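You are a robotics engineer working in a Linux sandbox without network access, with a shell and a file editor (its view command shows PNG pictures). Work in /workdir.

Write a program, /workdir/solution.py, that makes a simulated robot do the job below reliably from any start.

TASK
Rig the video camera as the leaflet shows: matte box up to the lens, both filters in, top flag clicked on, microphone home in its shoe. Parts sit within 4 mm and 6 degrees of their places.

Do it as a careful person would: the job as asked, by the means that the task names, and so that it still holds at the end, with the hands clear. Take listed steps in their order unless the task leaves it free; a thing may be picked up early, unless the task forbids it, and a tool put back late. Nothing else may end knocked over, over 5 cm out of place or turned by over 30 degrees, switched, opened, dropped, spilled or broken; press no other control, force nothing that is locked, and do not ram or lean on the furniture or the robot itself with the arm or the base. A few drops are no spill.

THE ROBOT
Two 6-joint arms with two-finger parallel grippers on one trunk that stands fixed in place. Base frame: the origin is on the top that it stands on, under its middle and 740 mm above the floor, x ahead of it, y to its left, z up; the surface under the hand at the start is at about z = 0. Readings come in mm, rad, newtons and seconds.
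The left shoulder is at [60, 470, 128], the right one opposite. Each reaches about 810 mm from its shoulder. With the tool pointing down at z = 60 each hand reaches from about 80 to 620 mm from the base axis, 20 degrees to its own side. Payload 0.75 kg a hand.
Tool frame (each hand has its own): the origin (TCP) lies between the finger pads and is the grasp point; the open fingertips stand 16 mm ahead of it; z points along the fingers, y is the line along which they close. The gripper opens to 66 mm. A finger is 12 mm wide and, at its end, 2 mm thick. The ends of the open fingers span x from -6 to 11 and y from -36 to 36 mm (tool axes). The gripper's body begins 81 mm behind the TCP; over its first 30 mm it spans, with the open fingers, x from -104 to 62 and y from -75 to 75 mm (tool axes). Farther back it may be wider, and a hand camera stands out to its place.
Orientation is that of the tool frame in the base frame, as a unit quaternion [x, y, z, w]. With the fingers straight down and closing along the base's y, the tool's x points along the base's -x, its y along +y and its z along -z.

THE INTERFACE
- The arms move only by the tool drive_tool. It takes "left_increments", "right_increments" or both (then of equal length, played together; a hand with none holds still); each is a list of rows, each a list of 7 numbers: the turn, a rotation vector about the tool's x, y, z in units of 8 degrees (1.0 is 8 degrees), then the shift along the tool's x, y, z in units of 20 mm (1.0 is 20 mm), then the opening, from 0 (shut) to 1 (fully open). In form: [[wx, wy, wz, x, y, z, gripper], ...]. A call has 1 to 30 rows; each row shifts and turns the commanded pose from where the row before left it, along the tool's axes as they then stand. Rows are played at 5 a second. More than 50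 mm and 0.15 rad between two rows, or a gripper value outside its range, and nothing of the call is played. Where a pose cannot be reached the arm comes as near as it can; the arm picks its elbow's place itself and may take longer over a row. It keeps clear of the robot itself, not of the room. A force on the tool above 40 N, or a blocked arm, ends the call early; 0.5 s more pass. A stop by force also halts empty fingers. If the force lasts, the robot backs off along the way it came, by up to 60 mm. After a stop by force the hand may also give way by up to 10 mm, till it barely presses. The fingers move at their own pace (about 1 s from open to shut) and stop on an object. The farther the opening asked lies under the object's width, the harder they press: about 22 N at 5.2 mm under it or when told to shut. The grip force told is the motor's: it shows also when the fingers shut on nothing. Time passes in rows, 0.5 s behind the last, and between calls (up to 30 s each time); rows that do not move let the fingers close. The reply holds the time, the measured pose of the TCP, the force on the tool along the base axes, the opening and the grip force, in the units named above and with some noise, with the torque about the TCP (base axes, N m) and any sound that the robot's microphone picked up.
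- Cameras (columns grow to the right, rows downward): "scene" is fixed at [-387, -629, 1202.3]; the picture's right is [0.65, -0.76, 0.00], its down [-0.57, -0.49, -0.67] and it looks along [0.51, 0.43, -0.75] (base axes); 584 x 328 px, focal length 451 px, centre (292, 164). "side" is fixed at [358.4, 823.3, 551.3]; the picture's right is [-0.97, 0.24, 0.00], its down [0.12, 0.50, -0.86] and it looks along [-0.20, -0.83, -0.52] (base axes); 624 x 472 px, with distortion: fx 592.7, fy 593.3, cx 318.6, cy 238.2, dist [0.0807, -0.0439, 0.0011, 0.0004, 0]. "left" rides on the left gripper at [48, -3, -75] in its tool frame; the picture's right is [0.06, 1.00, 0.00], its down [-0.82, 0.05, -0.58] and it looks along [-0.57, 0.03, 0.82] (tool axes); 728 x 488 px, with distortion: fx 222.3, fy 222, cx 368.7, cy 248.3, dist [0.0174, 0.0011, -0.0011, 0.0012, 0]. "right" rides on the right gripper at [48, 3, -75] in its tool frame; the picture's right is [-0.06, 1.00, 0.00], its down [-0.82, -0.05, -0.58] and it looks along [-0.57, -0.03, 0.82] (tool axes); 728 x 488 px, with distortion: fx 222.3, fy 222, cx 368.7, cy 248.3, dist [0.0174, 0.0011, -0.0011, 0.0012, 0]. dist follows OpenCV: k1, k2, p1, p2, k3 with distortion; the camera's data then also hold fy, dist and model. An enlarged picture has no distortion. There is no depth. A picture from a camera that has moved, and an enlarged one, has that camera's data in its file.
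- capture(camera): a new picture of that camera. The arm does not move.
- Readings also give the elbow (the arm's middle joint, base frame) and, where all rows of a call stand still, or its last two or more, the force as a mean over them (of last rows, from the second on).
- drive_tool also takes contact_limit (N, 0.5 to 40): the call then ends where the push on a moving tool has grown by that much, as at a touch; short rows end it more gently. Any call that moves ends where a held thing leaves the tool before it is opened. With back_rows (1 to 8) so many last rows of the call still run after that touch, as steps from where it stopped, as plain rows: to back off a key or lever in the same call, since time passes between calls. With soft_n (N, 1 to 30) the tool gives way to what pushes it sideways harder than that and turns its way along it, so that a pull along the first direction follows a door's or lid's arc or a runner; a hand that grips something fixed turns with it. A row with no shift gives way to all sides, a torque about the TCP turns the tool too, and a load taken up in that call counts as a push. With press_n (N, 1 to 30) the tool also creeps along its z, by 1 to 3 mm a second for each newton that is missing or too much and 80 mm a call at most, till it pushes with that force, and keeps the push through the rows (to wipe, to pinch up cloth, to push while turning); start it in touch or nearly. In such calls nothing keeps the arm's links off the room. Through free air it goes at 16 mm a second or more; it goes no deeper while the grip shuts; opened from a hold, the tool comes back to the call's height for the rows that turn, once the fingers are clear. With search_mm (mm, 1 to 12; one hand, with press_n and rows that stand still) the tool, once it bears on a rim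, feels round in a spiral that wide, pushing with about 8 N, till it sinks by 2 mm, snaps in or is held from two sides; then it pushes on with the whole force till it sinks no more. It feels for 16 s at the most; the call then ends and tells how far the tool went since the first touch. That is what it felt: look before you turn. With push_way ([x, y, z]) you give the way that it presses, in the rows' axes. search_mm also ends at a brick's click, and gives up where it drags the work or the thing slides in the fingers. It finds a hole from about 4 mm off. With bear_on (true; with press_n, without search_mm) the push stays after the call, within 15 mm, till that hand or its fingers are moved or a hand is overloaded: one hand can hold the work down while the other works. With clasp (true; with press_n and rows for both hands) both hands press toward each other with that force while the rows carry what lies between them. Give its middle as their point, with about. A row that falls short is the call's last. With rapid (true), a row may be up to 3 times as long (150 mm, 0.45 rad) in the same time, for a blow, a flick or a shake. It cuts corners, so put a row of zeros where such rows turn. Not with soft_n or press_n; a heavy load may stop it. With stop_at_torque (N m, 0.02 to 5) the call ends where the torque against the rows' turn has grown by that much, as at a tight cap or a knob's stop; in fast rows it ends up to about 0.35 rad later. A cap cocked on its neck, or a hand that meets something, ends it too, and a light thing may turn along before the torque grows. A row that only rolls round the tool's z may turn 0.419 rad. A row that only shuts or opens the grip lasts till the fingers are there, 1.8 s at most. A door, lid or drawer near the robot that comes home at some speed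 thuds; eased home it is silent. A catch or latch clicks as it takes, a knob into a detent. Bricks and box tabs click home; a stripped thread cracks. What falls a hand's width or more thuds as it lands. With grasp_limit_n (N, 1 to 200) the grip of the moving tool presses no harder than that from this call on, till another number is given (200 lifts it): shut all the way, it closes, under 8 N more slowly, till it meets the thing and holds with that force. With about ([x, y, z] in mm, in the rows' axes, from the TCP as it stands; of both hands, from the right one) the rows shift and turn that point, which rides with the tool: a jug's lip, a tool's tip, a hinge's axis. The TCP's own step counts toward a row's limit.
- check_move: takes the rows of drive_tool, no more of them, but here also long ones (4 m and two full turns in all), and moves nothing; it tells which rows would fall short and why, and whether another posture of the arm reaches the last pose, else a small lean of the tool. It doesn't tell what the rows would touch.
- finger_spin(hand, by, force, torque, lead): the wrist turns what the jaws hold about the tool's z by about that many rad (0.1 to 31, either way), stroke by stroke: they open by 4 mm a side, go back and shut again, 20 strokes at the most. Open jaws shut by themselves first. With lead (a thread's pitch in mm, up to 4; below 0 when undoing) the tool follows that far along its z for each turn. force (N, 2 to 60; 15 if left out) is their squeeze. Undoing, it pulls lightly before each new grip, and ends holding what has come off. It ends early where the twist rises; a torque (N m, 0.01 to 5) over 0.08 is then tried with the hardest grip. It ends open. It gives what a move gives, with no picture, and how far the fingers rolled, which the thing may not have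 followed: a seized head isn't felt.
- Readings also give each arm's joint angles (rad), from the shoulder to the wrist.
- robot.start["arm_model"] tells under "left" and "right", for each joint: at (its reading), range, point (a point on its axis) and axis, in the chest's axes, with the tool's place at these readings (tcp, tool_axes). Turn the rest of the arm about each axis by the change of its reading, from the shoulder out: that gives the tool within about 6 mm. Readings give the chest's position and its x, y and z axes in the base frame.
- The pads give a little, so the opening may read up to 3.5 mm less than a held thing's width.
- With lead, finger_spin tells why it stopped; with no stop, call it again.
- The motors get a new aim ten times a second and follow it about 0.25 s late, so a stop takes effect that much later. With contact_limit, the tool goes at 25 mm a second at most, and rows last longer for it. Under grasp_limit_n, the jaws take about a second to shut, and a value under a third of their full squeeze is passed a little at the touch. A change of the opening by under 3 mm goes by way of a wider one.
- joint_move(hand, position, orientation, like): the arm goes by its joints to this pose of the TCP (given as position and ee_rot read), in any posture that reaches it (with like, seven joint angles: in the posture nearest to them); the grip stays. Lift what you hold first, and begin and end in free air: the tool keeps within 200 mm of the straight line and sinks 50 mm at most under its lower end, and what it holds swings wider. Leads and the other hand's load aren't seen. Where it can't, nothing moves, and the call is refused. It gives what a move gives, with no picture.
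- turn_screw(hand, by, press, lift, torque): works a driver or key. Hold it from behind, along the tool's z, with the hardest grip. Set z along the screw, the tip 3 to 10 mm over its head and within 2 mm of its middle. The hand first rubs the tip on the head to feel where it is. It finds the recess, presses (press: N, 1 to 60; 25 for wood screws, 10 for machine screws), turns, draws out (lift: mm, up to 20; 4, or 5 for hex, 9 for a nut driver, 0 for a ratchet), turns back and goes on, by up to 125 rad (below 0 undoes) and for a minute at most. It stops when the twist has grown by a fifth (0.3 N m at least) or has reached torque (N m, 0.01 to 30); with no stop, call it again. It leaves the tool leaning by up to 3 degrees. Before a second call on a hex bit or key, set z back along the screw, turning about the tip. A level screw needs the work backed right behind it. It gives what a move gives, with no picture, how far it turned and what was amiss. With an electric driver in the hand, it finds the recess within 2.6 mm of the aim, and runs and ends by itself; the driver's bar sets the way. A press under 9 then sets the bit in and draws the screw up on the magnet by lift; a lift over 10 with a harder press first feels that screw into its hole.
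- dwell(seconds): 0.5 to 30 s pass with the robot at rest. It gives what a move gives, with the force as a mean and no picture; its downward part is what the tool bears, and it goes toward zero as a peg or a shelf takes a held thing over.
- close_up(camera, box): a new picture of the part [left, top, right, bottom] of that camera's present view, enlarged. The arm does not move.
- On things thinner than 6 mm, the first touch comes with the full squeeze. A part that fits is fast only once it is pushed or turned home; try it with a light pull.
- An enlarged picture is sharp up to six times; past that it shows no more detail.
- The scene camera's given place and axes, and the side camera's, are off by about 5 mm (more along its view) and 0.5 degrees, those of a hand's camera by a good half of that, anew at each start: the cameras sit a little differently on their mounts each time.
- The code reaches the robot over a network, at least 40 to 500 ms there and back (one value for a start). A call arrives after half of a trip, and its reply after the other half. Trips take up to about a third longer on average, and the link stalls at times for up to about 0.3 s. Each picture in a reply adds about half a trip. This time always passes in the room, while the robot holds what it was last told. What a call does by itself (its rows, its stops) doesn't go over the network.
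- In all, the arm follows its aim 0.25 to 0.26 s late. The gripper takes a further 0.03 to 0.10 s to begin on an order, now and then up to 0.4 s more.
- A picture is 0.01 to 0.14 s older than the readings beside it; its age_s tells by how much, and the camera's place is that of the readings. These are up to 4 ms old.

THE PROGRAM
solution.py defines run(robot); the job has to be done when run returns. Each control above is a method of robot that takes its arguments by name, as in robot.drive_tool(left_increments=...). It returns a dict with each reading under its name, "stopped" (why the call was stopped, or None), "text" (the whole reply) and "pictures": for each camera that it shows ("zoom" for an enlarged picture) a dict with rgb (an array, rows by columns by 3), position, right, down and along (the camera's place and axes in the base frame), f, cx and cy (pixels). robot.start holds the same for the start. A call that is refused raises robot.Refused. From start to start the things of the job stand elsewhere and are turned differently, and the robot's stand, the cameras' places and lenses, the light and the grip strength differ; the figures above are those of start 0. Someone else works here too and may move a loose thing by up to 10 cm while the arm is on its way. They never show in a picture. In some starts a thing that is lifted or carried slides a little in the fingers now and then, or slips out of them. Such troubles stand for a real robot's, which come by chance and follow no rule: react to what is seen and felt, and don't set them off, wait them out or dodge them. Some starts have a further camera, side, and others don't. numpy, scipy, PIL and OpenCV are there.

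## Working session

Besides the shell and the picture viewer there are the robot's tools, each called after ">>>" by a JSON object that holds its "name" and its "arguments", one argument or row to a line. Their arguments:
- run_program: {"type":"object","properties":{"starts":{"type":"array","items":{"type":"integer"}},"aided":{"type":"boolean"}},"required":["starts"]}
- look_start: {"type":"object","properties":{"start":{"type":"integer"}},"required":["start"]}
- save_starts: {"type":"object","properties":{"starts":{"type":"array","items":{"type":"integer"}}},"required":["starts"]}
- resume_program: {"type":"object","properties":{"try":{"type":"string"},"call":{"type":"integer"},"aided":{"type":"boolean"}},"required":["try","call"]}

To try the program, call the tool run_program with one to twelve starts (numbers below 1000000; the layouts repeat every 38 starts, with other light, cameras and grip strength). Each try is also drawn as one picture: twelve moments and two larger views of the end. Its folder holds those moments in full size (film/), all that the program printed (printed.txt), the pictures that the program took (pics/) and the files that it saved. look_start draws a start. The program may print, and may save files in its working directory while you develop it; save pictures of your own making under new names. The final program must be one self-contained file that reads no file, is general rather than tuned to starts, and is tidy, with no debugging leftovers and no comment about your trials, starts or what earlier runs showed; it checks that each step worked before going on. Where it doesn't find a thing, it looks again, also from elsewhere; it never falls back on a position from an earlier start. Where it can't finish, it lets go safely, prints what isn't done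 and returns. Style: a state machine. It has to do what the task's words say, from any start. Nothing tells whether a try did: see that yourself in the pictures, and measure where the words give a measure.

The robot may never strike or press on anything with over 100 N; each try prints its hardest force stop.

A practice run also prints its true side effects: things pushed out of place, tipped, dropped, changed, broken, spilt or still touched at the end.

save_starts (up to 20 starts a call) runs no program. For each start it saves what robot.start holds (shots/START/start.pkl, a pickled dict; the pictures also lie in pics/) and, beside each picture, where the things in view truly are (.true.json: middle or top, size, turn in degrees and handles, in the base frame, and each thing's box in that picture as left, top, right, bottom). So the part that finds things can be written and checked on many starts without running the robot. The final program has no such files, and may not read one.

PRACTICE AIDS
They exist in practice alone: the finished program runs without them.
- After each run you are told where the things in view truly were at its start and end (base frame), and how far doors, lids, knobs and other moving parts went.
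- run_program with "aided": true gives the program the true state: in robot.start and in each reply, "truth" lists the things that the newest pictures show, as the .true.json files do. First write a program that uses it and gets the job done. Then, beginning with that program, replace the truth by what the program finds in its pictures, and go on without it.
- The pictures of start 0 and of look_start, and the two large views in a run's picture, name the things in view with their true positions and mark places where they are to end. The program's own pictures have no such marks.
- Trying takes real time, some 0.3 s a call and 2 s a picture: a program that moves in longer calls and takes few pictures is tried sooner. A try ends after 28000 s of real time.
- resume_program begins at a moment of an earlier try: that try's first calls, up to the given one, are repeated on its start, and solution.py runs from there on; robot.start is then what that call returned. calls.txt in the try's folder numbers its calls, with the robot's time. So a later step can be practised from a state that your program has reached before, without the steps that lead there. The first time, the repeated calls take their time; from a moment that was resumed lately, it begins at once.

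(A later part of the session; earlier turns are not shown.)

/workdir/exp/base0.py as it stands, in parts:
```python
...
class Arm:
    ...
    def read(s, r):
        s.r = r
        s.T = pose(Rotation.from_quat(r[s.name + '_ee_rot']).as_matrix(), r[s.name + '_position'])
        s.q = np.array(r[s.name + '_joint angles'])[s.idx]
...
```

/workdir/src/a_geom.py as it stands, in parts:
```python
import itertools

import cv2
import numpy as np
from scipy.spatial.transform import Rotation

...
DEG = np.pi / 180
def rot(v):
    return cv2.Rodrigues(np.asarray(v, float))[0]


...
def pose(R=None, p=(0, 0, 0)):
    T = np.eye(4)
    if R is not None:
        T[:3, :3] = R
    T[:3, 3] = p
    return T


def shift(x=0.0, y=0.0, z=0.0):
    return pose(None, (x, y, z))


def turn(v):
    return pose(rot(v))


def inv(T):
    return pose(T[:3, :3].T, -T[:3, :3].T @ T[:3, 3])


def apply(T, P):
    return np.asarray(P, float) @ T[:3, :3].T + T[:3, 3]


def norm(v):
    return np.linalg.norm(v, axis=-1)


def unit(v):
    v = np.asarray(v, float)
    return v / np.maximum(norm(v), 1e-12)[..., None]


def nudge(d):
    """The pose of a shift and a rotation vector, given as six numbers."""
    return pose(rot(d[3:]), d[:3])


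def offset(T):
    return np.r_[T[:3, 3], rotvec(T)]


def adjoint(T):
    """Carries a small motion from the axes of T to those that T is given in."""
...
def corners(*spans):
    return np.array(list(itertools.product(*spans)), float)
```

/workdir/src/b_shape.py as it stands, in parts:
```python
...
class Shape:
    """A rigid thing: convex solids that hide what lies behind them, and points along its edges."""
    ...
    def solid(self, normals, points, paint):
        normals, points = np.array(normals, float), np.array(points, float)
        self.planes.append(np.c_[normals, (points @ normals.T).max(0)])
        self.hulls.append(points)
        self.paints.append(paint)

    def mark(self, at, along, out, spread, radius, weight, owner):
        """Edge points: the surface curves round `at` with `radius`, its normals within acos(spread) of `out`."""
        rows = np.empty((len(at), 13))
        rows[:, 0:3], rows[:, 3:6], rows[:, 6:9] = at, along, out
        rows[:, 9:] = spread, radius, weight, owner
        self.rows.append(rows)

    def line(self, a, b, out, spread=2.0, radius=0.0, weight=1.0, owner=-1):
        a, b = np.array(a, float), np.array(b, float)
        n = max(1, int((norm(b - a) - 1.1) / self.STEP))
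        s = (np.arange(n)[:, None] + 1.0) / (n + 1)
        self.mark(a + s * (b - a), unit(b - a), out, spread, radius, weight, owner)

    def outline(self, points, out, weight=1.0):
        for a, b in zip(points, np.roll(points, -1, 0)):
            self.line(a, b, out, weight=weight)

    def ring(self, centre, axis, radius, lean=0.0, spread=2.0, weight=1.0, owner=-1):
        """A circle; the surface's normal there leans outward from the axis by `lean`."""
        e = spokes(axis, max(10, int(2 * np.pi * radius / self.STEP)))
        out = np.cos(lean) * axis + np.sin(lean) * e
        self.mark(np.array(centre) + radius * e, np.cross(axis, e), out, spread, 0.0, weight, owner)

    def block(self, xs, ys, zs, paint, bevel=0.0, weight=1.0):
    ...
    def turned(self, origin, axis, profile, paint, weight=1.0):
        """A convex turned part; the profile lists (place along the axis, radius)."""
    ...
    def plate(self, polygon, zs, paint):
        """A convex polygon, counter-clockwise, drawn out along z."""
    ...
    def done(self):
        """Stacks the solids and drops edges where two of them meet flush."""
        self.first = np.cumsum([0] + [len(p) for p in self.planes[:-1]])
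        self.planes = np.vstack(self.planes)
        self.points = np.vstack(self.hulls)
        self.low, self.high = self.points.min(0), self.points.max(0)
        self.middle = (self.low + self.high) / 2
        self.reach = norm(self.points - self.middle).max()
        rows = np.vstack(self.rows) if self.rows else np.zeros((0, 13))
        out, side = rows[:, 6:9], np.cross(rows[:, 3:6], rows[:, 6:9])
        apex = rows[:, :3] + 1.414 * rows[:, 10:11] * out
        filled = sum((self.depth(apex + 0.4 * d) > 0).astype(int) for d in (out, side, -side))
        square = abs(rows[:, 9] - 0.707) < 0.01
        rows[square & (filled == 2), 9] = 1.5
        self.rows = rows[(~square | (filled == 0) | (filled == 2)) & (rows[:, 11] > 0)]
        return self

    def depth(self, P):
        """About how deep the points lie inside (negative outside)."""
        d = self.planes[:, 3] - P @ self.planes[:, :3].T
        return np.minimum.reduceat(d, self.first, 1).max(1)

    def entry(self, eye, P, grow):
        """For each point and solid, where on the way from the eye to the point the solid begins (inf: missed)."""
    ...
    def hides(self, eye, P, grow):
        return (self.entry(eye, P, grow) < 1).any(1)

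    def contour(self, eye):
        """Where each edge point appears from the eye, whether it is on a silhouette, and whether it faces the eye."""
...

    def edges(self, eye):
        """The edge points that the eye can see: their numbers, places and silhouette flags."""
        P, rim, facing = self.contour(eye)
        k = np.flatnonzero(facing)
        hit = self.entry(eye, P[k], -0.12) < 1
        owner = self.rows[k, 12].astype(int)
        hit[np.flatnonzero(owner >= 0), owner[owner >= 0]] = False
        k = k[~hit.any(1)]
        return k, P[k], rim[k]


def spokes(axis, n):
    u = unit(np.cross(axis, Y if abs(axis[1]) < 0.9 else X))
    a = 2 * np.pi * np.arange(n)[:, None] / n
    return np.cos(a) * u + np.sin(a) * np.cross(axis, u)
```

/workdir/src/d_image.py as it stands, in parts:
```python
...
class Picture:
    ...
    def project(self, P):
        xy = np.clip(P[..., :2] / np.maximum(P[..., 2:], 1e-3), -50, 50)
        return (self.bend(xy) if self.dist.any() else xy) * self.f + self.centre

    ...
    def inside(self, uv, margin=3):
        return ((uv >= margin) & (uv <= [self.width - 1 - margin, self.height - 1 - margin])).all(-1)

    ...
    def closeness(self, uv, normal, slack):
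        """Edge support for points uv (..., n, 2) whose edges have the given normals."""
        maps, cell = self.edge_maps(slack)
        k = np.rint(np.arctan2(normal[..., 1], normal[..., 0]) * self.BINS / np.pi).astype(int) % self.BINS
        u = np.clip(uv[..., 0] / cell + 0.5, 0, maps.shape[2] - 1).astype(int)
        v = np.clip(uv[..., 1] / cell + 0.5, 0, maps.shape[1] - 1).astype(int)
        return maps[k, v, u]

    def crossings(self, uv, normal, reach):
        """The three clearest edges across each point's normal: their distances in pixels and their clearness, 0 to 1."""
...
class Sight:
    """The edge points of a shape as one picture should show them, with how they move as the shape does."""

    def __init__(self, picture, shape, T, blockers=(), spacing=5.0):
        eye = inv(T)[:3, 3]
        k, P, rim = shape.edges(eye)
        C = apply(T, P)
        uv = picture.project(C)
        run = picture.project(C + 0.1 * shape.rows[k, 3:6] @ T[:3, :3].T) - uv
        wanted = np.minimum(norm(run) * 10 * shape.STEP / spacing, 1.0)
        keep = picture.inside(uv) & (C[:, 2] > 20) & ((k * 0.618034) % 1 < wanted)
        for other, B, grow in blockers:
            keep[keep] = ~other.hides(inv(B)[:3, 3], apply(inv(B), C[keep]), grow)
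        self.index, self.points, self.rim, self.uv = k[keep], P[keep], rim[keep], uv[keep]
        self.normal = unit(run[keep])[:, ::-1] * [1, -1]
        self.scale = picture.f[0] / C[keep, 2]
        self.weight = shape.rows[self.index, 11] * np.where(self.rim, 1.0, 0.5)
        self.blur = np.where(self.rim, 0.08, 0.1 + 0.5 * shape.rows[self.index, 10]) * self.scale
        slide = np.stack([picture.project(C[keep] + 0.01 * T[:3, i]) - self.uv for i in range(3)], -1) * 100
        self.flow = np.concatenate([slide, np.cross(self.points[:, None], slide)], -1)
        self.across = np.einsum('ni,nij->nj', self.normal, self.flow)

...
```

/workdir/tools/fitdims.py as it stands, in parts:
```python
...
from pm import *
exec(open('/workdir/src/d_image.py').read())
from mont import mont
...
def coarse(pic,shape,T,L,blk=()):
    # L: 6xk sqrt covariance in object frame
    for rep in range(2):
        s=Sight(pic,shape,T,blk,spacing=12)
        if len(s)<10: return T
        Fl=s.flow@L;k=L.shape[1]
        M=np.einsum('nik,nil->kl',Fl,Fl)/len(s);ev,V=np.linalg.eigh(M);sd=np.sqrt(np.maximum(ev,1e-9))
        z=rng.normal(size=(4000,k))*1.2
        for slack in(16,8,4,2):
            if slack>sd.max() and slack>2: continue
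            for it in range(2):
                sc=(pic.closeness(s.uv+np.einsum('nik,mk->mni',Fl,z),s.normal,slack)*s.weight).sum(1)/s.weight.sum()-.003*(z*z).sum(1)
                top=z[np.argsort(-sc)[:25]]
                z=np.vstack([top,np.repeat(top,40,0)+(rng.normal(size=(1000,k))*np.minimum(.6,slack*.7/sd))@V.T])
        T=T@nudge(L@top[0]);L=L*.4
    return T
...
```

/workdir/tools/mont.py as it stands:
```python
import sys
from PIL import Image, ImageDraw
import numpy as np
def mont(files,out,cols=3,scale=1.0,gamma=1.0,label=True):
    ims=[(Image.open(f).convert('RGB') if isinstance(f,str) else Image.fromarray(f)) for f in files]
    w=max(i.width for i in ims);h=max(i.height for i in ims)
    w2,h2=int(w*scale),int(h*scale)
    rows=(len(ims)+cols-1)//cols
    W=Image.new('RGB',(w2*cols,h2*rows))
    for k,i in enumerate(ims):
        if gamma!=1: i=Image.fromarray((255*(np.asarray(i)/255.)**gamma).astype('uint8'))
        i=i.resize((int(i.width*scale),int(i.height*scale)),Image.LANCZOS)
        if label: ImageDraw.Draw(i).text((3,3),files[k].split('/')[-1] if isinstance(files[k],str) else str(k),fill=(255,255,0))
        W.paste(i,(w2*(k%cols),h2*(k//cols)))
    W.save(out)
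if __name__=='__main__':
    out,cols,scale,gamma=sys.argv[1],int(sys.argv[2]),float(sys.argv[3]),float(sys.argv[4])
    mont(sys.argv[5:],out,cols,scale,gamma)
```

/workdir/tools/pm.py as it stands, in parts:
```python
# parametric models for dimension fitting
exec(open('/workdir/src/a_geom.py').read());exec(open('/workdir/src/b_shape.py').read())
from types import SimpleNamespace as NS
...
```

```bash
cd /workdir && python3 - <<'E'
s=open('src/a_geom.py').read()
s=s.replace("import itertools\n","import functools\nimport itertools\n").replace("from scipy.spatial.transform","from scipy.spatial import ConvexHull\nfrom scipy.spatial.distance import cdist\nfrom scipy.spatial.transform")
s+='''def spread6(mm, degrees):
    """Six standard deviations: three of place and three of turn."""
    return np.r_[np.broadcast_to(mm, 3), np.broadcast_to(degrees, 3) * DEG]


'''
open('src/a_geom.py','w').write(s)
s=open('src/b_shape.py').read()
s=s.replace('''    def mark(self''','''    def hull(self, points, paint='black'):
        self.solid(np.unique(ConvexHull(points).equations[:, :3].round(3), axis=0), points, paint)

    def mark(self''',1)
s=s.replace('''    def depth(self''','''    @functools.cached_property
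    def skin(self):
        """Points spread over the solids, for judging clearance."""
        share = np.linspace(0, 1, 9)[:, None, None, None]
        P = np.vstack([(share * h[:, None] + (1 - share) * h).reshape(-1, 3) for h in self.hulls])
        P = P[np.argsort(-norm(P - self.middle))]
        return P[np.unique(np.floor(P / (6 + 0.13 * self.reach)), axis=0, return_index=True)[1]]

    def depth(self''',1)
open('src/b_shape.py','w').write(s)
E
cat > src/c_models.py <<'E'
# ------------------------------------------------------------------ models
# Each thing's x points the way the lens does, and its origin lies under its middle.

def rig_shape():
    s = Shape()
    s.block((-126.3, 79.3), (-55, 55), (1.5, 12.2), 'steel', 1.2, 0.6)
    s.block((-101.7, -21.2), (-45.5, 45.5), (12.2, 55.2), 'black', 3.5)
    s.block((-85.8, -36.6), (-28, 28), (55.2, 78.8), 'steel', 1.0, 0.3)
    s.block((-111.4, -11.2), (-40, 40), (78.8, 167.3), 'grey', 4.8)
    s.turned((0, 0, 122.1), X, [(-11.2, 29.3), (57.3, 29.3), (58.5, 27)], 'black')
    s.ring((58.5, 0, 122.1), X, 23.1)
    s.ring((-26.2, -40, 146.2), -Y, 7)
    s.outline([(-103.6, -40, 112.3), (-43.2, -40, 112.3), (-43.2, -40, 154.8), (-103.6, -40, 154.8)], -Y)
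    for side in (-1, 1):
        s.turned((0, 30 * side, 36.5), X, [(-21.2, 7.5), (122.2, 7.5), (124.2, 6)], 'steel')
        s.block((-78.4, -48.4), (10.5 * side, 13.35 * side), (167.3, 171.4), 'steel', 0.4)
        s.block((-76.4, -48.4), (7 * side, 13.35 * side), (171.4, 174.3), 'steel', 0.4)
    s.block((-48.4, -44.4), (-13.35, 13.35), (167.3, 174.3), 'steel', 0.4)
    return s.done()


def box_shape():
    s = Shape()
    wide, slot, low, top = 45.85, 37.45, 54.5, 141.8
    s.block((-27.8, 11.8), (-wide, wide), (0, 31.65), 'black')
    s.block((-25.8, -0.6), (-15.6, 15.6), (31.65, low), 'black', 0.6)
    for side in (-1, 1):
        s.ring((-27.8, 30 * side, 15.75), -X, 7.7, weight=2)
        s.ring((11.8, 30 * side, 15.75), X, 7.7, weight=2)
        s.block((-27.9, 1.3), (slot * side, wide * side), (low, top), 'black', 0.6)
        s.block((1.3, 27.9), (42.75 * side, wide * side), (low, top), 'black', 0.6)
        s.block((-15.4, -11.05), (30.1 * side, slot * side), (60.6, 135.5), 'black', 0.6, 0.5)
        s.turned((17, 12 * side, 0), Z, [(top, 2.9), (148.8, 2.9), (149.9, 1.9)], 'steel')
    for xs in ((-27.9, -24.1), (-2.1, 1.3)):
        s.block(xs, (-slot, slot), (125.9, top), 'black', 0.6)
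        s.block(xs, (-slot, slot), (60.6, 75.75), 'black', 0.6)
        for side in (-1, 1):
            s.block(xs, (25 * side, slot * side), (75.75, 125.9), 'black', 0.6)
    s.block((-27.9, 1.3), (-slot, slot), (low, 60.6), 'black', 0.6)
    s.block((1.3, 27.9), (-42.75, 42.75), (low, 57.6), 'black', 0.6)
    s.block((1.3, 27.9), (-42.75, 42.75), (136.3, top), 'black', 0.6)
    return s.done()


def filter_shape(colour, side):
    s = Shape()
    s.block((-4, 4), (-37, 37), (0, 14), colour, 1.3)
    s.block((-4, 4), (-37, 37), (67.8, 82), colour, 1.3)
    s.block((-4, 4), (-37, -28), (14, 67.8), colour, 1.3)
    s.block((-4, 4), (28, 37), (14, 67.8), colour, 1.3)
    s.block((-1, 1), (-28, 28), (14, 67.8), 'glass', weight=0)
    s.block((-4, 4), (8.1 * side, 34 * side), (82, 106), colour, 1.9)
    return s.done()


def stand_shape():
    s = Shape()
    s.block((-55, 55), (-52, 52), (0, 29.7), 'wood')
    for x in (-24, 24):
        s.outline([(x - 5, -38.1, 29.7), (x + 5, -38.1, 29.7), (x + 5, 38.1, 29.7), (x - 5, 38.1, 29.7)], Z)
    return s.done()


def flag_shape():
    s = Shape()
    s.block((-35.6, -17.65), (-20.9, 20.9), (0, 15.65), 'grey')
    half = [(-17.65, 46), (28.2, 54.6), (31.8, 54), (34.4, 51.7), (35.3, 48.6)]
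    s.plate([(x, -y) for x, y in half] + half[::-1], (0, 1.6), 'grey')
    for y in (-12, 12):
        s.outline([(-30.05, y - 3.42, 15.65), (-23.2, y - 3.42, 15.65),
                   (-23.2, y + 3.42, 15.65), (-30.05, y + 3.42, 15.65)], Z, 2)
    return s.done()


def mic_shape():
    s = Shape()
    s.block((-6.6, 17.3), (-9.8, 9.8), (0, 3.5), 'black', 0.4)
    s.block((-2.6, 13.1), (-5.85, 5.85), (3.5, 22), 'black', 0.4)
    s.turned((0, 0, 30.3), X, [(-40.7, 10.2), (-39.4, 11.55), (0.3, 11.55)], 'black')
    s.turned((0, 0, 30.3), X, [(0.3, 11.8), (3.1, 14), (34.6, 14), (41, 10.75)], 'orange')
    return s.done()


def leaflet_shape():
    s = Shape()
    face = np.array([(-210, -96, 2), (210, -96, 2), (210, 45, 264), (-210, 45, 264)])
    out = unit(np.cross(face[1] - face[0], face[2] - face[1]))
    s.hull([*face, *(face - 3 * out)], 'paper')
    s.outline(face, out, 2)
    return s.done()


@functools.lru_cache(None)
def hand_shape(gap):
    """The gripper in its tool frame; its edges are those of the fingers that its own camera sees."""
    s = Shape()
    tip = [(-1.35, 0, 15), (8.25, 0, 15), (-1.35, 2.5, 15), (8.25, 2.5, 15)]
    knuckle = [(-22.7, 5.8, -45), (20.7, 5.8, -45), (-22.7, 27.5, -45), (20.7, 27.5, -45)]
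    for side in (-1, 1):
        def placed(points):
            return (np.array(points) + [0, gap / 2, 0]) * [1, side, 1]
        s.hull(placed(tip + knuckle))
        s.hull(placed([*knuckle, *corners((-26, 26), (6, 40), (-42, -84))]))
        for a, b in (((-1.35, 0, 15), (-22.7, 5.8, -45)), ((8.25, 0, 14.9), (-1.35, 0, 15)),
                     ((8.25, 2.55, 14.9), (15.5, 17.1, -20)), ((4.1, 2.6, -12), (7.85, 4.35, -30))):
            s.line(*placed([a, b]), unit([1, -0.5 * side, -1]), weight=2)
    for spans in (((-30, 25), (-75, 75), (-118, -84)), ((-38, 30), (-38, 38), (-225, -118)),
                  ((-114, -38), (-26, 26), (-165, -98)), ((25, 66), (-16, 16), (-105, -86))):
        s.hull(corners(*spans))
    return s.done()


def post_shape(radius, low, high):
    s = Shape()
    s.turned((0, 0, 0), Z, [(low, radius), (high, radius)], 'black', 0)
    return s.done()


SHAPES = {'rig': rig_shape(), 'box': box_shape(), 'stand': stand_shape(), 'flag': flag_shape(), 'mic': mic_shape(),
          'red': filter_shape('red', -1), 'blue': filter_shape('blue', 1), 'leaflet': leaflet_shape()}
LIMB, PEDESTAL, TRUNK = post_shape(48, -35, 335), post_shape(90, -128, 0), post_shape(27, 0, 900)

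# Where each part belongs: on what, and where in the frame of that.
PLACES = {'box': ('rig', shift(86.4, 0, 20.75)),
          'red': ('box', shift(-19.75, 0, 60.3)),
          'blue': ('box', shift(-6.6, 0, 60.3)),
          'flag': ('box', shift(43.6, 0, 142)),
          'mic': ('rig', shift(-65.8, 0, 167.4))}
IN_STAND = {'red': shift(24, 0, 8), 'blue': shift(-24, 0, 8)}
TITLES = {'rig': 'video camera', 'box': 'matte box', 'red': 'red filter', 'blue': 'blue filter', 'flag': 'top flag',
          'mic': 'microphone', 'stand': 'filter stand', 'leaflet': 'leaflet'}


E
cat > src/e_arm.py <<'E'
# -------------------------------------------------------------------- arms

class Setback(Exception):
    """A step did not work."""


class Arm:
    """Kinematics and joint-space motion of one arm; both arms count their angles the same way round."""

    FRICTION = np.array([5.0, 8.5, 8.5, 1.8, 2.8, 5.5]) * 1e-3
    LEVER = np.array([450, 500, 350, 200, 200, 50])
    FULL_GAP = 66.0

    def __init__(self, robot, name):
        self.robot, self.name = robot, name
        model, used = robot.start['arm_model'][name], [0, 1, 3, 4, 5, 6]
        shoulder, elbow, wrist = np.array(model['point'])[[1, 3, 5]]
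        self.shoulder = shoulder + np.round(robot.start['chest position'])
        self.upper, self.fore, self.tool = norm(elbow - shoulder), norm(wrist - elbow), norm(model['tcp'] - wrist)
        self.crook = model['at'][3] - np.arccos(unit(elbow - shoulder) @ unit(wrist - elbow))
        self.low, self.high = np.array(model['range'])[used].T + [[0.1], [-0.1]]
        self.low[2], self.low[4] = self.crook + 0.3, 0.2
        self.q = np.zeros(6)
        self.heard = []
        self.take(robot.start)
        self.aim, self.opening = self.reading, self.gap
        self.lead = np.c_[np.zeros(6), self.FRICTION]
        self.lead_doubt = np.tile(np.diag([2e-3, 1e-3]) ** 2, (6, 1, 1))

    def frames(self, q):
        """The tool's pose, and each joint's axis with a point on it."""
        waist = rot(q[0] * Z)
        elbow = self.shoulder + self.upper * waist @ rot((q[1] + self.crook) * Y) @ Z
        fore = waist @ rot((q[1] + q[2]) * Y) @ rot(q[3] * Z)
        wrist = elbow + self.fore * fore[:, 2]
        R = fore @ rot(q[4] * Y) @ rot(q[5] * Z)
        axes = np.array([Z, waist[:, 1], waist[:, 1], fore[:, 2], fore[:, 1], R[:, 2]])
        points = np.array([self.shoulder, self.shoulder, elbow, wrist, wrist, wrist])
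        return pose(R, wrist + self.tool * R[:, 2]), axes, points

    def forward(self, q):
        return self.frames(q)[0]

    def inverse(self, T):
        w = T[:3, 3] - self.tool * T[:3, 2] - self.shoulder
        bend = np.arccos(np.clip((w @ w - self.upper ** 2 - self.fore ** 2) / (2 * self.upper * self.fore), -1, 1))
        lean = np.arctan2(np.hypot(w[0], w[1]), w[2])
        lean -= np.arctan2(self.fore * np.sin(bend), self.upper + self.fore * np.cos(bend))
        waist = np.arctan2(w[1], w[0])
        R = (rot(waist * Z) @ rot((lean + bend) * Y)).T @ T[:3, :3]
        return np.array([waist, lean - self.crook, bend + self.crook, np.arctan2(R[1, 2], R[0, 2]),
                         np.arccos(np.clip(R[2, 2], -1, 1)), np.arctan2(R[2, 1], -R[2, 0])])

    def leeway(self, q):
        """How far the joints stay from the ends of their useful range."""
        return min((q - self.low).min(), (self.high - q).min())

    def take(self, reply):
        self.note(pose(Rotation.from_quat(reply[self.name + '_ee_rot']).as_matrix(), reply[self.name + '_position']))
        self.gap = reply[self.name + '_finger_gap']
        self.force = np.array(reply.get(self.name + '_mean force', reply[self.name + '_wrist_force']))
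        self.heard += [sound for sound in ('click', 'thud') if sound in reply['text'].lower()]

    def note(self, reading):
        self.reading, self.q = reading, self.inverse(reading)

    def play(self, aims, **options):
        """Sends one row for each set of joint angles; tells why the robot stopped early, if it did."""
        rows = []
        for q in aims:
            T = self.forward(q)
            step, self.aim = offset(inv(self.aim) @ T), T
            rows.append([*(step[3:] / (8 * DEG)).tolist(), *(step[:3] / 20).tolist(),
                         float(np.clip(self.opening / self.FULL_GAP, 0, 1))])
        for first in range(0, len(rows), 30):
            reply = self.robot.drive_tool(**{self.name + '_increments': rows[first:first + 30]}, **options)
            self.take(reply)
            if reply['stopped']:
                self.aim = self.reading
                self.lead[:, 0] = 0
                self.lead_doubt[:, 0, 0] += 4e-3 ** 2
                return reply['stopped']
        return None

    def grip(self, opening, **options):
        self.opening = opening
        self.play([self.inverse(self.aim)] * 3, **options)
        self.lead_doubt[:, 0, 0] += 2e-3 ** 2

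    def between(self, a, b, mm, angle):
        """Joint angles from a to b, in steps of the tool no longer than given."""
        poses = [self.forward(a + s * (b - a)) for s in np.linspace(0, 1, 7)]
        steps = np.array([offset(inv(A) @ B) for A, B in zip(poses, poses[1:])])
        n = int(np.ceil(6 * max(norm(steps[:, :3]).max() / mm, norm(steps[:, 3:]).max() / angle) + 1e-9))
        return [a + (b - a) * k / n for k in range(1, n + 1)]

    def travel(self, stations, pace=28.0):
        """Goes through the stations, starting and stopping gently."""
        aims, a = [], self.inverse(self.aim) - self.lead[:, 0]
        for b in stations:
            n = len(self.between(a, b, pace, pace * 0.0045)) + 2
            speed = np.minimum(np.minimum(np.arange(1, n + 1), np.arange(n, 0, -1)), 3)
            aims += [a + s * (b - a) + self.lead[:, 0] for s in np.cumsum(speed) / speed.sum()]
            self.lead_doubt[:, 0, 0] += (2e-3 * min(1.0, 2 * abs(b - a).max())) ** 2
            a = b
        stopped = self.play(aims + aims[-1:])
        if stopped:
            raise Setback(f'the {self.name} arm was stopped on its way ({stopped})')

    def creep(self, stations, pace=3.0, free=True):
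        """Moves finely: each joint is aimed ahead by what its friction takes, and relaxed at the end.

        In free air the result also refines what is known of that lead.
        """
        aims, start, a, way = [], self.q, self.q, np.zeros(6)
        for b in stations:
            way = np.where(abs(b - a) * self.LEVER > 0.12, np.sign(b - a), way)
            ahead = self.lead[:, 0] + way * self.lead[:, 1]
            aims += [q + ahead for q in [a] + self.between(a, b, pace, pace * 0.008)]
            a = b
        stopped = self.play(aims + aims[-1:] * 2 + [a + self.lead[:, 0]])
        if free and not stopped:
            for j in np.flatnonzero(way):
                row = np.array([1, way[j]])
                noise = 6e-4 + 0.02 * min(abs(a[j] - start[j]), 0.03)
                self.lead_doubt[j] += np.diag([3e-4, 1.5e-4]) ** 2
                gain = self.lead_doubt[j] @ row / (row @ self.lead_doubt[j] @ row + noise ** 2)
                self.lead[j] += gain * np.clip(a[j] - self.q[j], -8e-3, 8e-3)
                self.lead_doubt[j] -= np.outer(gain, row @ self.lead_doubt[j])
            self.lead[:, 1] = np.clip(self.lead[:, 1], 0.4 * self.FRICTION, 1.8 * self.FRICTION)
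        return stopped


E
cat > src/f_world.py <<'E'
# ---------------------------------------------------------------- estimate

class Fit:
    """The pose T of a shape in a camera's frame that best matches a picture's edges, near a guess."""

    def __init__(self, picture, shape, guess, covariance, blockers):
        self.picture, self.shape, self.guess, self.blockers = picture, shape, guess, blockers
        self.stiffness = np.linalg.inv(covariance)
        self.T, self.quality, self.count, self.surprise, self.information = guess, 0.0, 0, 0.0, np.zeros((6, 6))
        self.merit = -np.inf
        for start in self.candidates(guess, np.linalg.cholesky(covariance)):
            self.refine(start)

    def candidates(self, T, root):
        """A few rough poses, from a random search that narrows step by step."""
        sight = Sight(self.picture, self.shape, T, self.blockers, most=220)
        self.count = len(sight)
        if len(sight) < 12:
            return []
        random = np.random.default_rng(0)
        flow = sight.flow @ root
        power, modes = np.linalg.eigh(np.einsum('nik,nil->kl', flow, flow) / len(sight))
        pixels = np.sqrt(np.maximum(power, 1e-9))
        flow = np.float32(flow @ modes).reshape(-1, 6).T
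        z = random.normal(size=(3000 if pixels[-1] > 8 else 600, 6)) * np.where(pixels > 0.7, 1.3, 0.5)
        z[0] = 0
        wide = pixels[-1] > 20
        for slack in [s for s in (16, 8, 4, 2) if s <= max(2, pixels[-1]) and not (wide and s == 2)]:
            for _ in range(3):
                uv = sight.uv + (z @ flow).reshape(len(z), -1, 2)
                score = self.picture.closeness(uv, sight.normal, slack) @ sight.weight / sight.weight.sum()
                z = z[np.argsort(0.003 * (z * z).sum(1) - score)]
                leaders = z[distinct(z[:300] * pixels, 0.8 * slack, 14)]
                jitter = random.normal(size=(36 * len(leaders), 6)) * np.minimum(0.6, 0.5 * slack / pixels)
                z = np.vstack([leaders, np.repeat(leaders, 36, 0) + jitter])
        poses = [T @ nudge(root @ modes @ leader) for leader in leaders[distinct(leaders * pixels, 3, 3)]]
        if wide:
            narrow = root @ modes * np.minimum(0.8, 7 / pixels)
            return [closer for rough in poses[:2] for closer in self.candidates(rough, narrow)[:2]]
        return poses

    def refine(self, T):
        for width in (3.0, 1.8, 1.2):
            sight = Sight(self.picture, self.shape, T, self.blockers)
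            if len(sight) < 12:
                return
            where, clear = self.picture.crossings(sight.uv, sight.normal, int(2 * width) + 3)
            n, J = np.arange(len(sight)), sight.across
            gone, step = offset(inv(self.guess) @ T), np.zeros(6)
            for _ in range(4):
                agree = clear * np.exp(-0.5 * ((where - (J @ step)[:, None]) / np.hypot(width, sight.blur)[:, None]) ** 2)
                pick = agree.argmax(1)
                weight = agree[n, pick] * sight.precision
                information = J.T @ (J * weight[:, None])
                step = np.linalg.solve(information + self.stiffness, J.T @ (weight * where[n, pick]) - self.stiffness @ gone)
            T = T @ nudge(step)
        quality = agree[n, pick] @ sight.weight / sight.weight.sum()
        surprise = (gone + step) @ self.stiffness @ (gone + step)
        merit = quality - 0.002 * surprise - 2 / len(sight)
        if merit > self.merit:
            self.T, self.quality, self.count, self.surprise, self.merit = T, quality, len(sight), surprise, merit
            self.information = information


def distinct(points, apart, most):
    """The numbers of the first points that each lie that far from all earlier chosen ones."""
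    chosen, free = [], np.ones(len(points), bool)
    while free.any() and len(chosen) < most:
        chosen.append(free.argmax())
        free &= norm(points - points[chosen[-1]]) > apart
    return chosen


class World:
    """One Kalman filter over the poses of things and cameras and the errors of the arms' readings."""

    OFFSET = np.array([1.2, 0.8, 1.0, 4.0, 2.0, 2.0]) * DEG
    PLAY = np.array([0.06, 0.06, 0.08, 0.25, 0.15, 0.25]) * DEG
    SAG = np.array([0.4, 0.5, 0.4]) * DEG
    FOOTING = np.array([3.0, 3.0, 1.5])

    def __init__(self, arms):
        self.arms = arms
        self.value, self.slot, self.parent, self.P = {}, {}, {}, np.zeros((0, 0))
        self.posture = {hand: arm.q for hand, arm in arms.items()}
        for hand in arms:
            self.put(hand, np.zeros(18), np.r_[self.OFFSET, self.PLAY, self.SAG, self.FOOTING])

    def put(self, name, value, spread, parent=None):
        if name not in self.slot:
            self.slot[name] = len(self.P) + np.arange(len(spread))
            self.P = np.pad(self.P, (0, len(spread)))
        k = self.slot[name]
        self.P[k, :] = self.P[:, k] = 0
        self.P[k, k] = np.square(spread)
        self.value[name], self.parent[name] = value, parent

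    def forget(self, name):
        self.value.pop(name, None)
        self.parent.pop(name, None)

    def loosen(self, name, spread, about=np.eye(4)):
        """Allows that a thing has moved by so much in the frame `about`, which is given in its own."""
        root = adjoint(about) * spread
        self.P[np.ix_(self.slot[name], self.slot[name])] += root @ root.T

    def attach(self, name, parent):
        T, G = self.relation(name, parent)
        F = np.eye(len(self.P))
        F[self.slot[name]] = G
        self.P = F @ self.P @ F.T
        self.value[name], self.parent[name] = T, parent

    def things(self):
        return [name for name in SHAPES if name in self.value]

    def rides_on(self, name, carrier):
        return name is not None and (name == carrier or self.rides_on(self.parent.get(name), carrier))

    def follow_arms(self):
        """The play in the joints changes as they move."""
        for hand, arm in self.arms.items():
            keep = np.exp(-0.02 - abs(arm.q - self.posture[hand]).max() / 0.25)
            self.posture[hand] = arm.q
            k = self.slot[hand][6:12]
            self.value[hand][6:12] *= keep
            self.P[k, :] *= keep
            self.P[:, k] *= keep
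            self.P[k, k] += (1 - keep ** 2) * self.PLAY ** 2

    @staticmethod
    def joint_errors(q):
        """How the true joint angles differ from those read, per unit of each error term."""
        upper, fore, tool = np.sin([q[1] + 0.2, q[1] + q[2], q[1] + q[2] + q[4] * np.cos(q[3])])
        sag = np.zeros((6, 3))
        sag[[1, 2, 4], [0, 1, 2]] = 0.7 * upper + 0.5 * fore + 0.1 * tool - 0.6, fore + 0.2 * tool - 0.9, tool
        return np.c_[np.eye(6), np.eye(6), sag, np.zeros((6, 3))]

    def hand_frames(self, hand, q):
        T, axes, points = self.arms[hand].frames(q + self.joint_errors(q) @ self.value[hand])
        footing = self.value[hand][15:]
        return shift(*footing) @ T, axes, points + footing

    def joints_for(self, hand, T):
        """The joint readings at which the hand truly has the pose T."""
        q = self.arms[hand].inverse(shift(*-self.value[hand][15:]) @ T)
        return q - self.joint_errors(q - self.value[hand][:6]) @ self.value[hand]

    def locate(self, name):
        """A frame's pose, and how it moves, in its own axes, with the filter's state."""
        if name is None:
            return np.eye(4), np.zeros((6, len(self.P)))
        if name in self.arms:
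            q = self.arms[name].q
            T, axes, points = self.hand_frames(name, q)
            own = np.r_[np.cross(points, axes).T, axes.T] @ self.joint_errors(q)
            own[:3, 15:] = np.eye(3)
            J = np.zeros((6, len(self.P)))
            J[:, self.slot[name]] = adjoint(inv(T)) @ own
            return T, J
        T, J = self.locate(self.parent[name])
        J = adjoint(inv(self.value[name])) @ J
        J[:, self.slot[name]] += np.eye(6)
        return T @ self.value[name], J

    def relation(self, name, frame):
        (A, JA), (B, JB) = self.locate(name), self.locate(frame)
        T = inv(B) @ A
        return T, JA - adjoint(inv(T)) @ JB

    def where(self, name, frame=None):
        return self.relation(name, frame)[0]

    def doubt(self, name, frame, point=(0, 0, 0)):
        """Standard deviations of a thing's pose in a frame, taken at one of its points."""
        G = adjoint(shift(*-np.array(point, float))) @ self.relation(name, frame)[1]
        return np.sqrt(np.maximum(np.diag(G @ self.P @ G.T), 0))

    def covariance(self, name, frame):
        G = self.relation(name, frame)[1]
        return G @ self.P @ G.T + np.diag(spread6(0.01, 0.005) ** 2)

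    def correct(self, name, frame, T, information):
        """Takes in that the thing has the pose T in the frame, with the given information matrix."""
        moved = np.zeros(len(self.P))
        for _ in range(3):
            now, G = self.relation(name, frame)
            gain = self.P @ G.T @ information @ np.linalg.inv(np.eye(6) + G @ self.P @ G.T @ information)
            step = gain @ (offset(inv(now) @ T) + G @ moved) - moved
            moved += step
            for key, value in self.value.items():
                d = step[self.slot[key]]
                self.value[key] = value + d if key in self.arms else value @ nudge(d)
        self.P = self.P - gain @ G @ self.P
        self.P = (self.P + self.P.T) / 2

    def limbs(self, hand, q):
        shoulder, elbow, wrist = self.hand_frames(hand, q)[2][1:4]
        found = [(PEDESTAL, shift(*shoulder))]
        for a, b in ((shoulder, elbow), (elbow, wrist)):
            u, v = spokes(unit(b - a), 4)[:2]
            found.append((LIMB, pose(np.c_[u, v, unit(b - a)], a)))
        return found

    def shape(self, name):
        return hand_shape(round(self.arms[name].gap)) if name in self.arms else SHAPES[name]

    def blockers(self, eye, name):
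        """All that may stand between a camera and a thing: shapes, poses in the camera's frame, and margins."""
        found = [(TRUNK, np.eye(4), 6.0)]
        for hand, arm in self.arms.items():
            found += [(shape, T, 6.0) for shape, T in self.limbs(hand, arm.q)]
            if hand != name:
                found.append((self.shape(hand), self.where(hand), 0.7 if self.parent[eye] == hand else 2.0))
        found += [(SHAPES[other], self.where(other), 0.0 if other in ('stand', 'box') else 0.3)
                  for other in self.things() if other != name]
        back = inv(self.where(eye))
        return [(shape, back @ T, grow) for shape, T, grow in found]

    def fit(self, picture, eye, name, extra=0.0):
        shape = self.shape(name)
        slack = adjoint(shift(*shape.middle)) * (spread6(0.5, 0.4) + extra)
        covariance = 2 * self.covariance(name, eye) + slack @ slack.T
        return Fit(picture, shape, self.where(name, eye), covariance, self.blockers(eye, name))

    def absorb(self, fit, eye, name):
        """Takes a fit in, less the pull of its guess, and with no more trust than the models deserve."""
        H = fit.information + 1e-4 * fit.stiffness
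        gone = offset(inv(fit.guess) @ fit.T)
        T = fit.T @ nudge(np.linalg.solve(H + 0.3 * fit.stiffness, fit.stiffness @ gone))
        middle = fit.shape.middle
        root = np.c_[adjoint(shift(*middle)) * spread6(0.08, 0.05), np.r_[0.003 * (inv(T)[:3, 3] - middle), 0, 0, 0]]
        self.correct(name, eye, T, np.linalg.inv(np.linalg.inv(H) + root @ root.T))


E
python3 - <<'E'
s=open('/workdir/src/b_shape.py').read()
s=s.replace("np.empty((len(at), 13))","np.empty((len(at), 14))").replace("rows[:, 9:] = spread, radius, weight, owner","rows[:, 9:] = spread, radius, weight, owner, len(self.rows)").replace("np.zeros((0, 13))","np.zeros((0, 14))")
a=s.index("    def edges(self");b=s.index("def spokes")
s=s[:a]+'''    def unhidden(self, eye, k, P):
        """Which of the edge points k, lying at P, no other solid of the shape hides."""
        hit = self.entry(eye, P, -0.12) < 1
        owner = self.rows[k, 12].astype(int)
        hit[np.flatnonzero(owner >= 0), owner[owner >= 0]] = False
        return ~hit.any(1)


'''+s[b:]
s=s.replace('''        return (self.entry(eye, P, grow) < 1).any(1)
''','''        ray = P - eye
        nearest = np.clip(ray @ (self.middle - eye) / (ray * ray).sum(1), 0, 1)
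        hidden = norm(eye + nearest[:, None] * ray - self.middle) < self.reach + 2 * grow
        if hidden.any():
            hidden[hidden] = (self.entry(eye, P[hidden], grow) < 1).any(1)
        return hidden
''')
open('/workdir/src/b_shape.py','w').write(s)
s=open('/workdir/src/d_image.py').read()
a=s.index("    def __init__(self, picture, shape, T, blockers");b=s.index("        slide = np.stack")
s=s[:a]+'''    def __init__(self, picture, shape, T, blockers=(), most=600, spacing=3.5):
        eye = inv(T)[:3, 3]
        P, rim, facing = shape.contour(eye)
        k, P, rim = np.flatnonzero(facing), P[facing], rim[facing]
        C = apply(T, P)
        uv = picture.project(C)
        run = picture.project(C + 0.1 * shape.rows[k, 3:6] @ T[:3, :3].T) - uv
        lot = (k * 0.618034) % 1 / np.clip(norm(run) * 10 * shape.STEP / spacing, 1e-6, 1.0)
        keep = picture.inside(uv) & (C[:, 2] > 20) & (lot < 1)
        keep &= lot < 2.5 * most / max(keep.sum(), 1)
        keep[keep] = shape.unhidden(eye, k[keep], P[keep])
        open_to_view = keep.sum()
        for other, B, grow in blockers:
            keep[keep] = ~other.hides(inv(B)[:3, 3], apply(inv(B), C[keep] - (0.5 + grow) * unit(C[keep])), grow)
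        self.share = keep.sum() / max(open_to_view, 1) * (picture.inside(uv) & (C[:, 2] > 20)).mean()
        if keep.sum() > most:
            keep &= lot < np.sort(lot[keep])[most]
        self.index, self.points, self.rim, self.uv = k[keep], P[keep], rim[keep], uv[keep]
        self.normal = unit(run[keep])[:, ::-1] * [1, -1]
        self.scale = picture.f[0] / C[keep, 2]
        self.weight = shape.rows[self.index, 11] * np.where(self.rim, 1.0, 0.5)
        self.blur = np.where(self.rim, 0.08, 0.1 + 0.5 * shape.rows[self.index, 10]) * self.scale
        edge = shape.rows[self.index, 13].astype(int)
        self.precision = self.weight / (0.3 + 0.5 * np.bincount(edge)[edge] * (0.04 + self.blur ** 2))
'''+s[b:]
s=s.replace("(picture.inside(uv) & (C[:, 2] > 20)).mean()","in_frame.sum() / max(len(k), 1)").replace("        keep = picture.inside(uv) & (C[:, 2] > 20) & (lot < 1)\n","        in_frame = picture.inside(uv) & (C[:, 2] > 20)\n        keep = in_frame & (lot < 1)\n")
open('/workdir/src/d_image.py','w').write(s)
E
cd /workdir && python3 tools/mont.py view/a.png 5 .62 1 $(for i in $(seq 12 36); do echo shots/$i/pics/000_scene.png; done)
```

```text
(no output)
```

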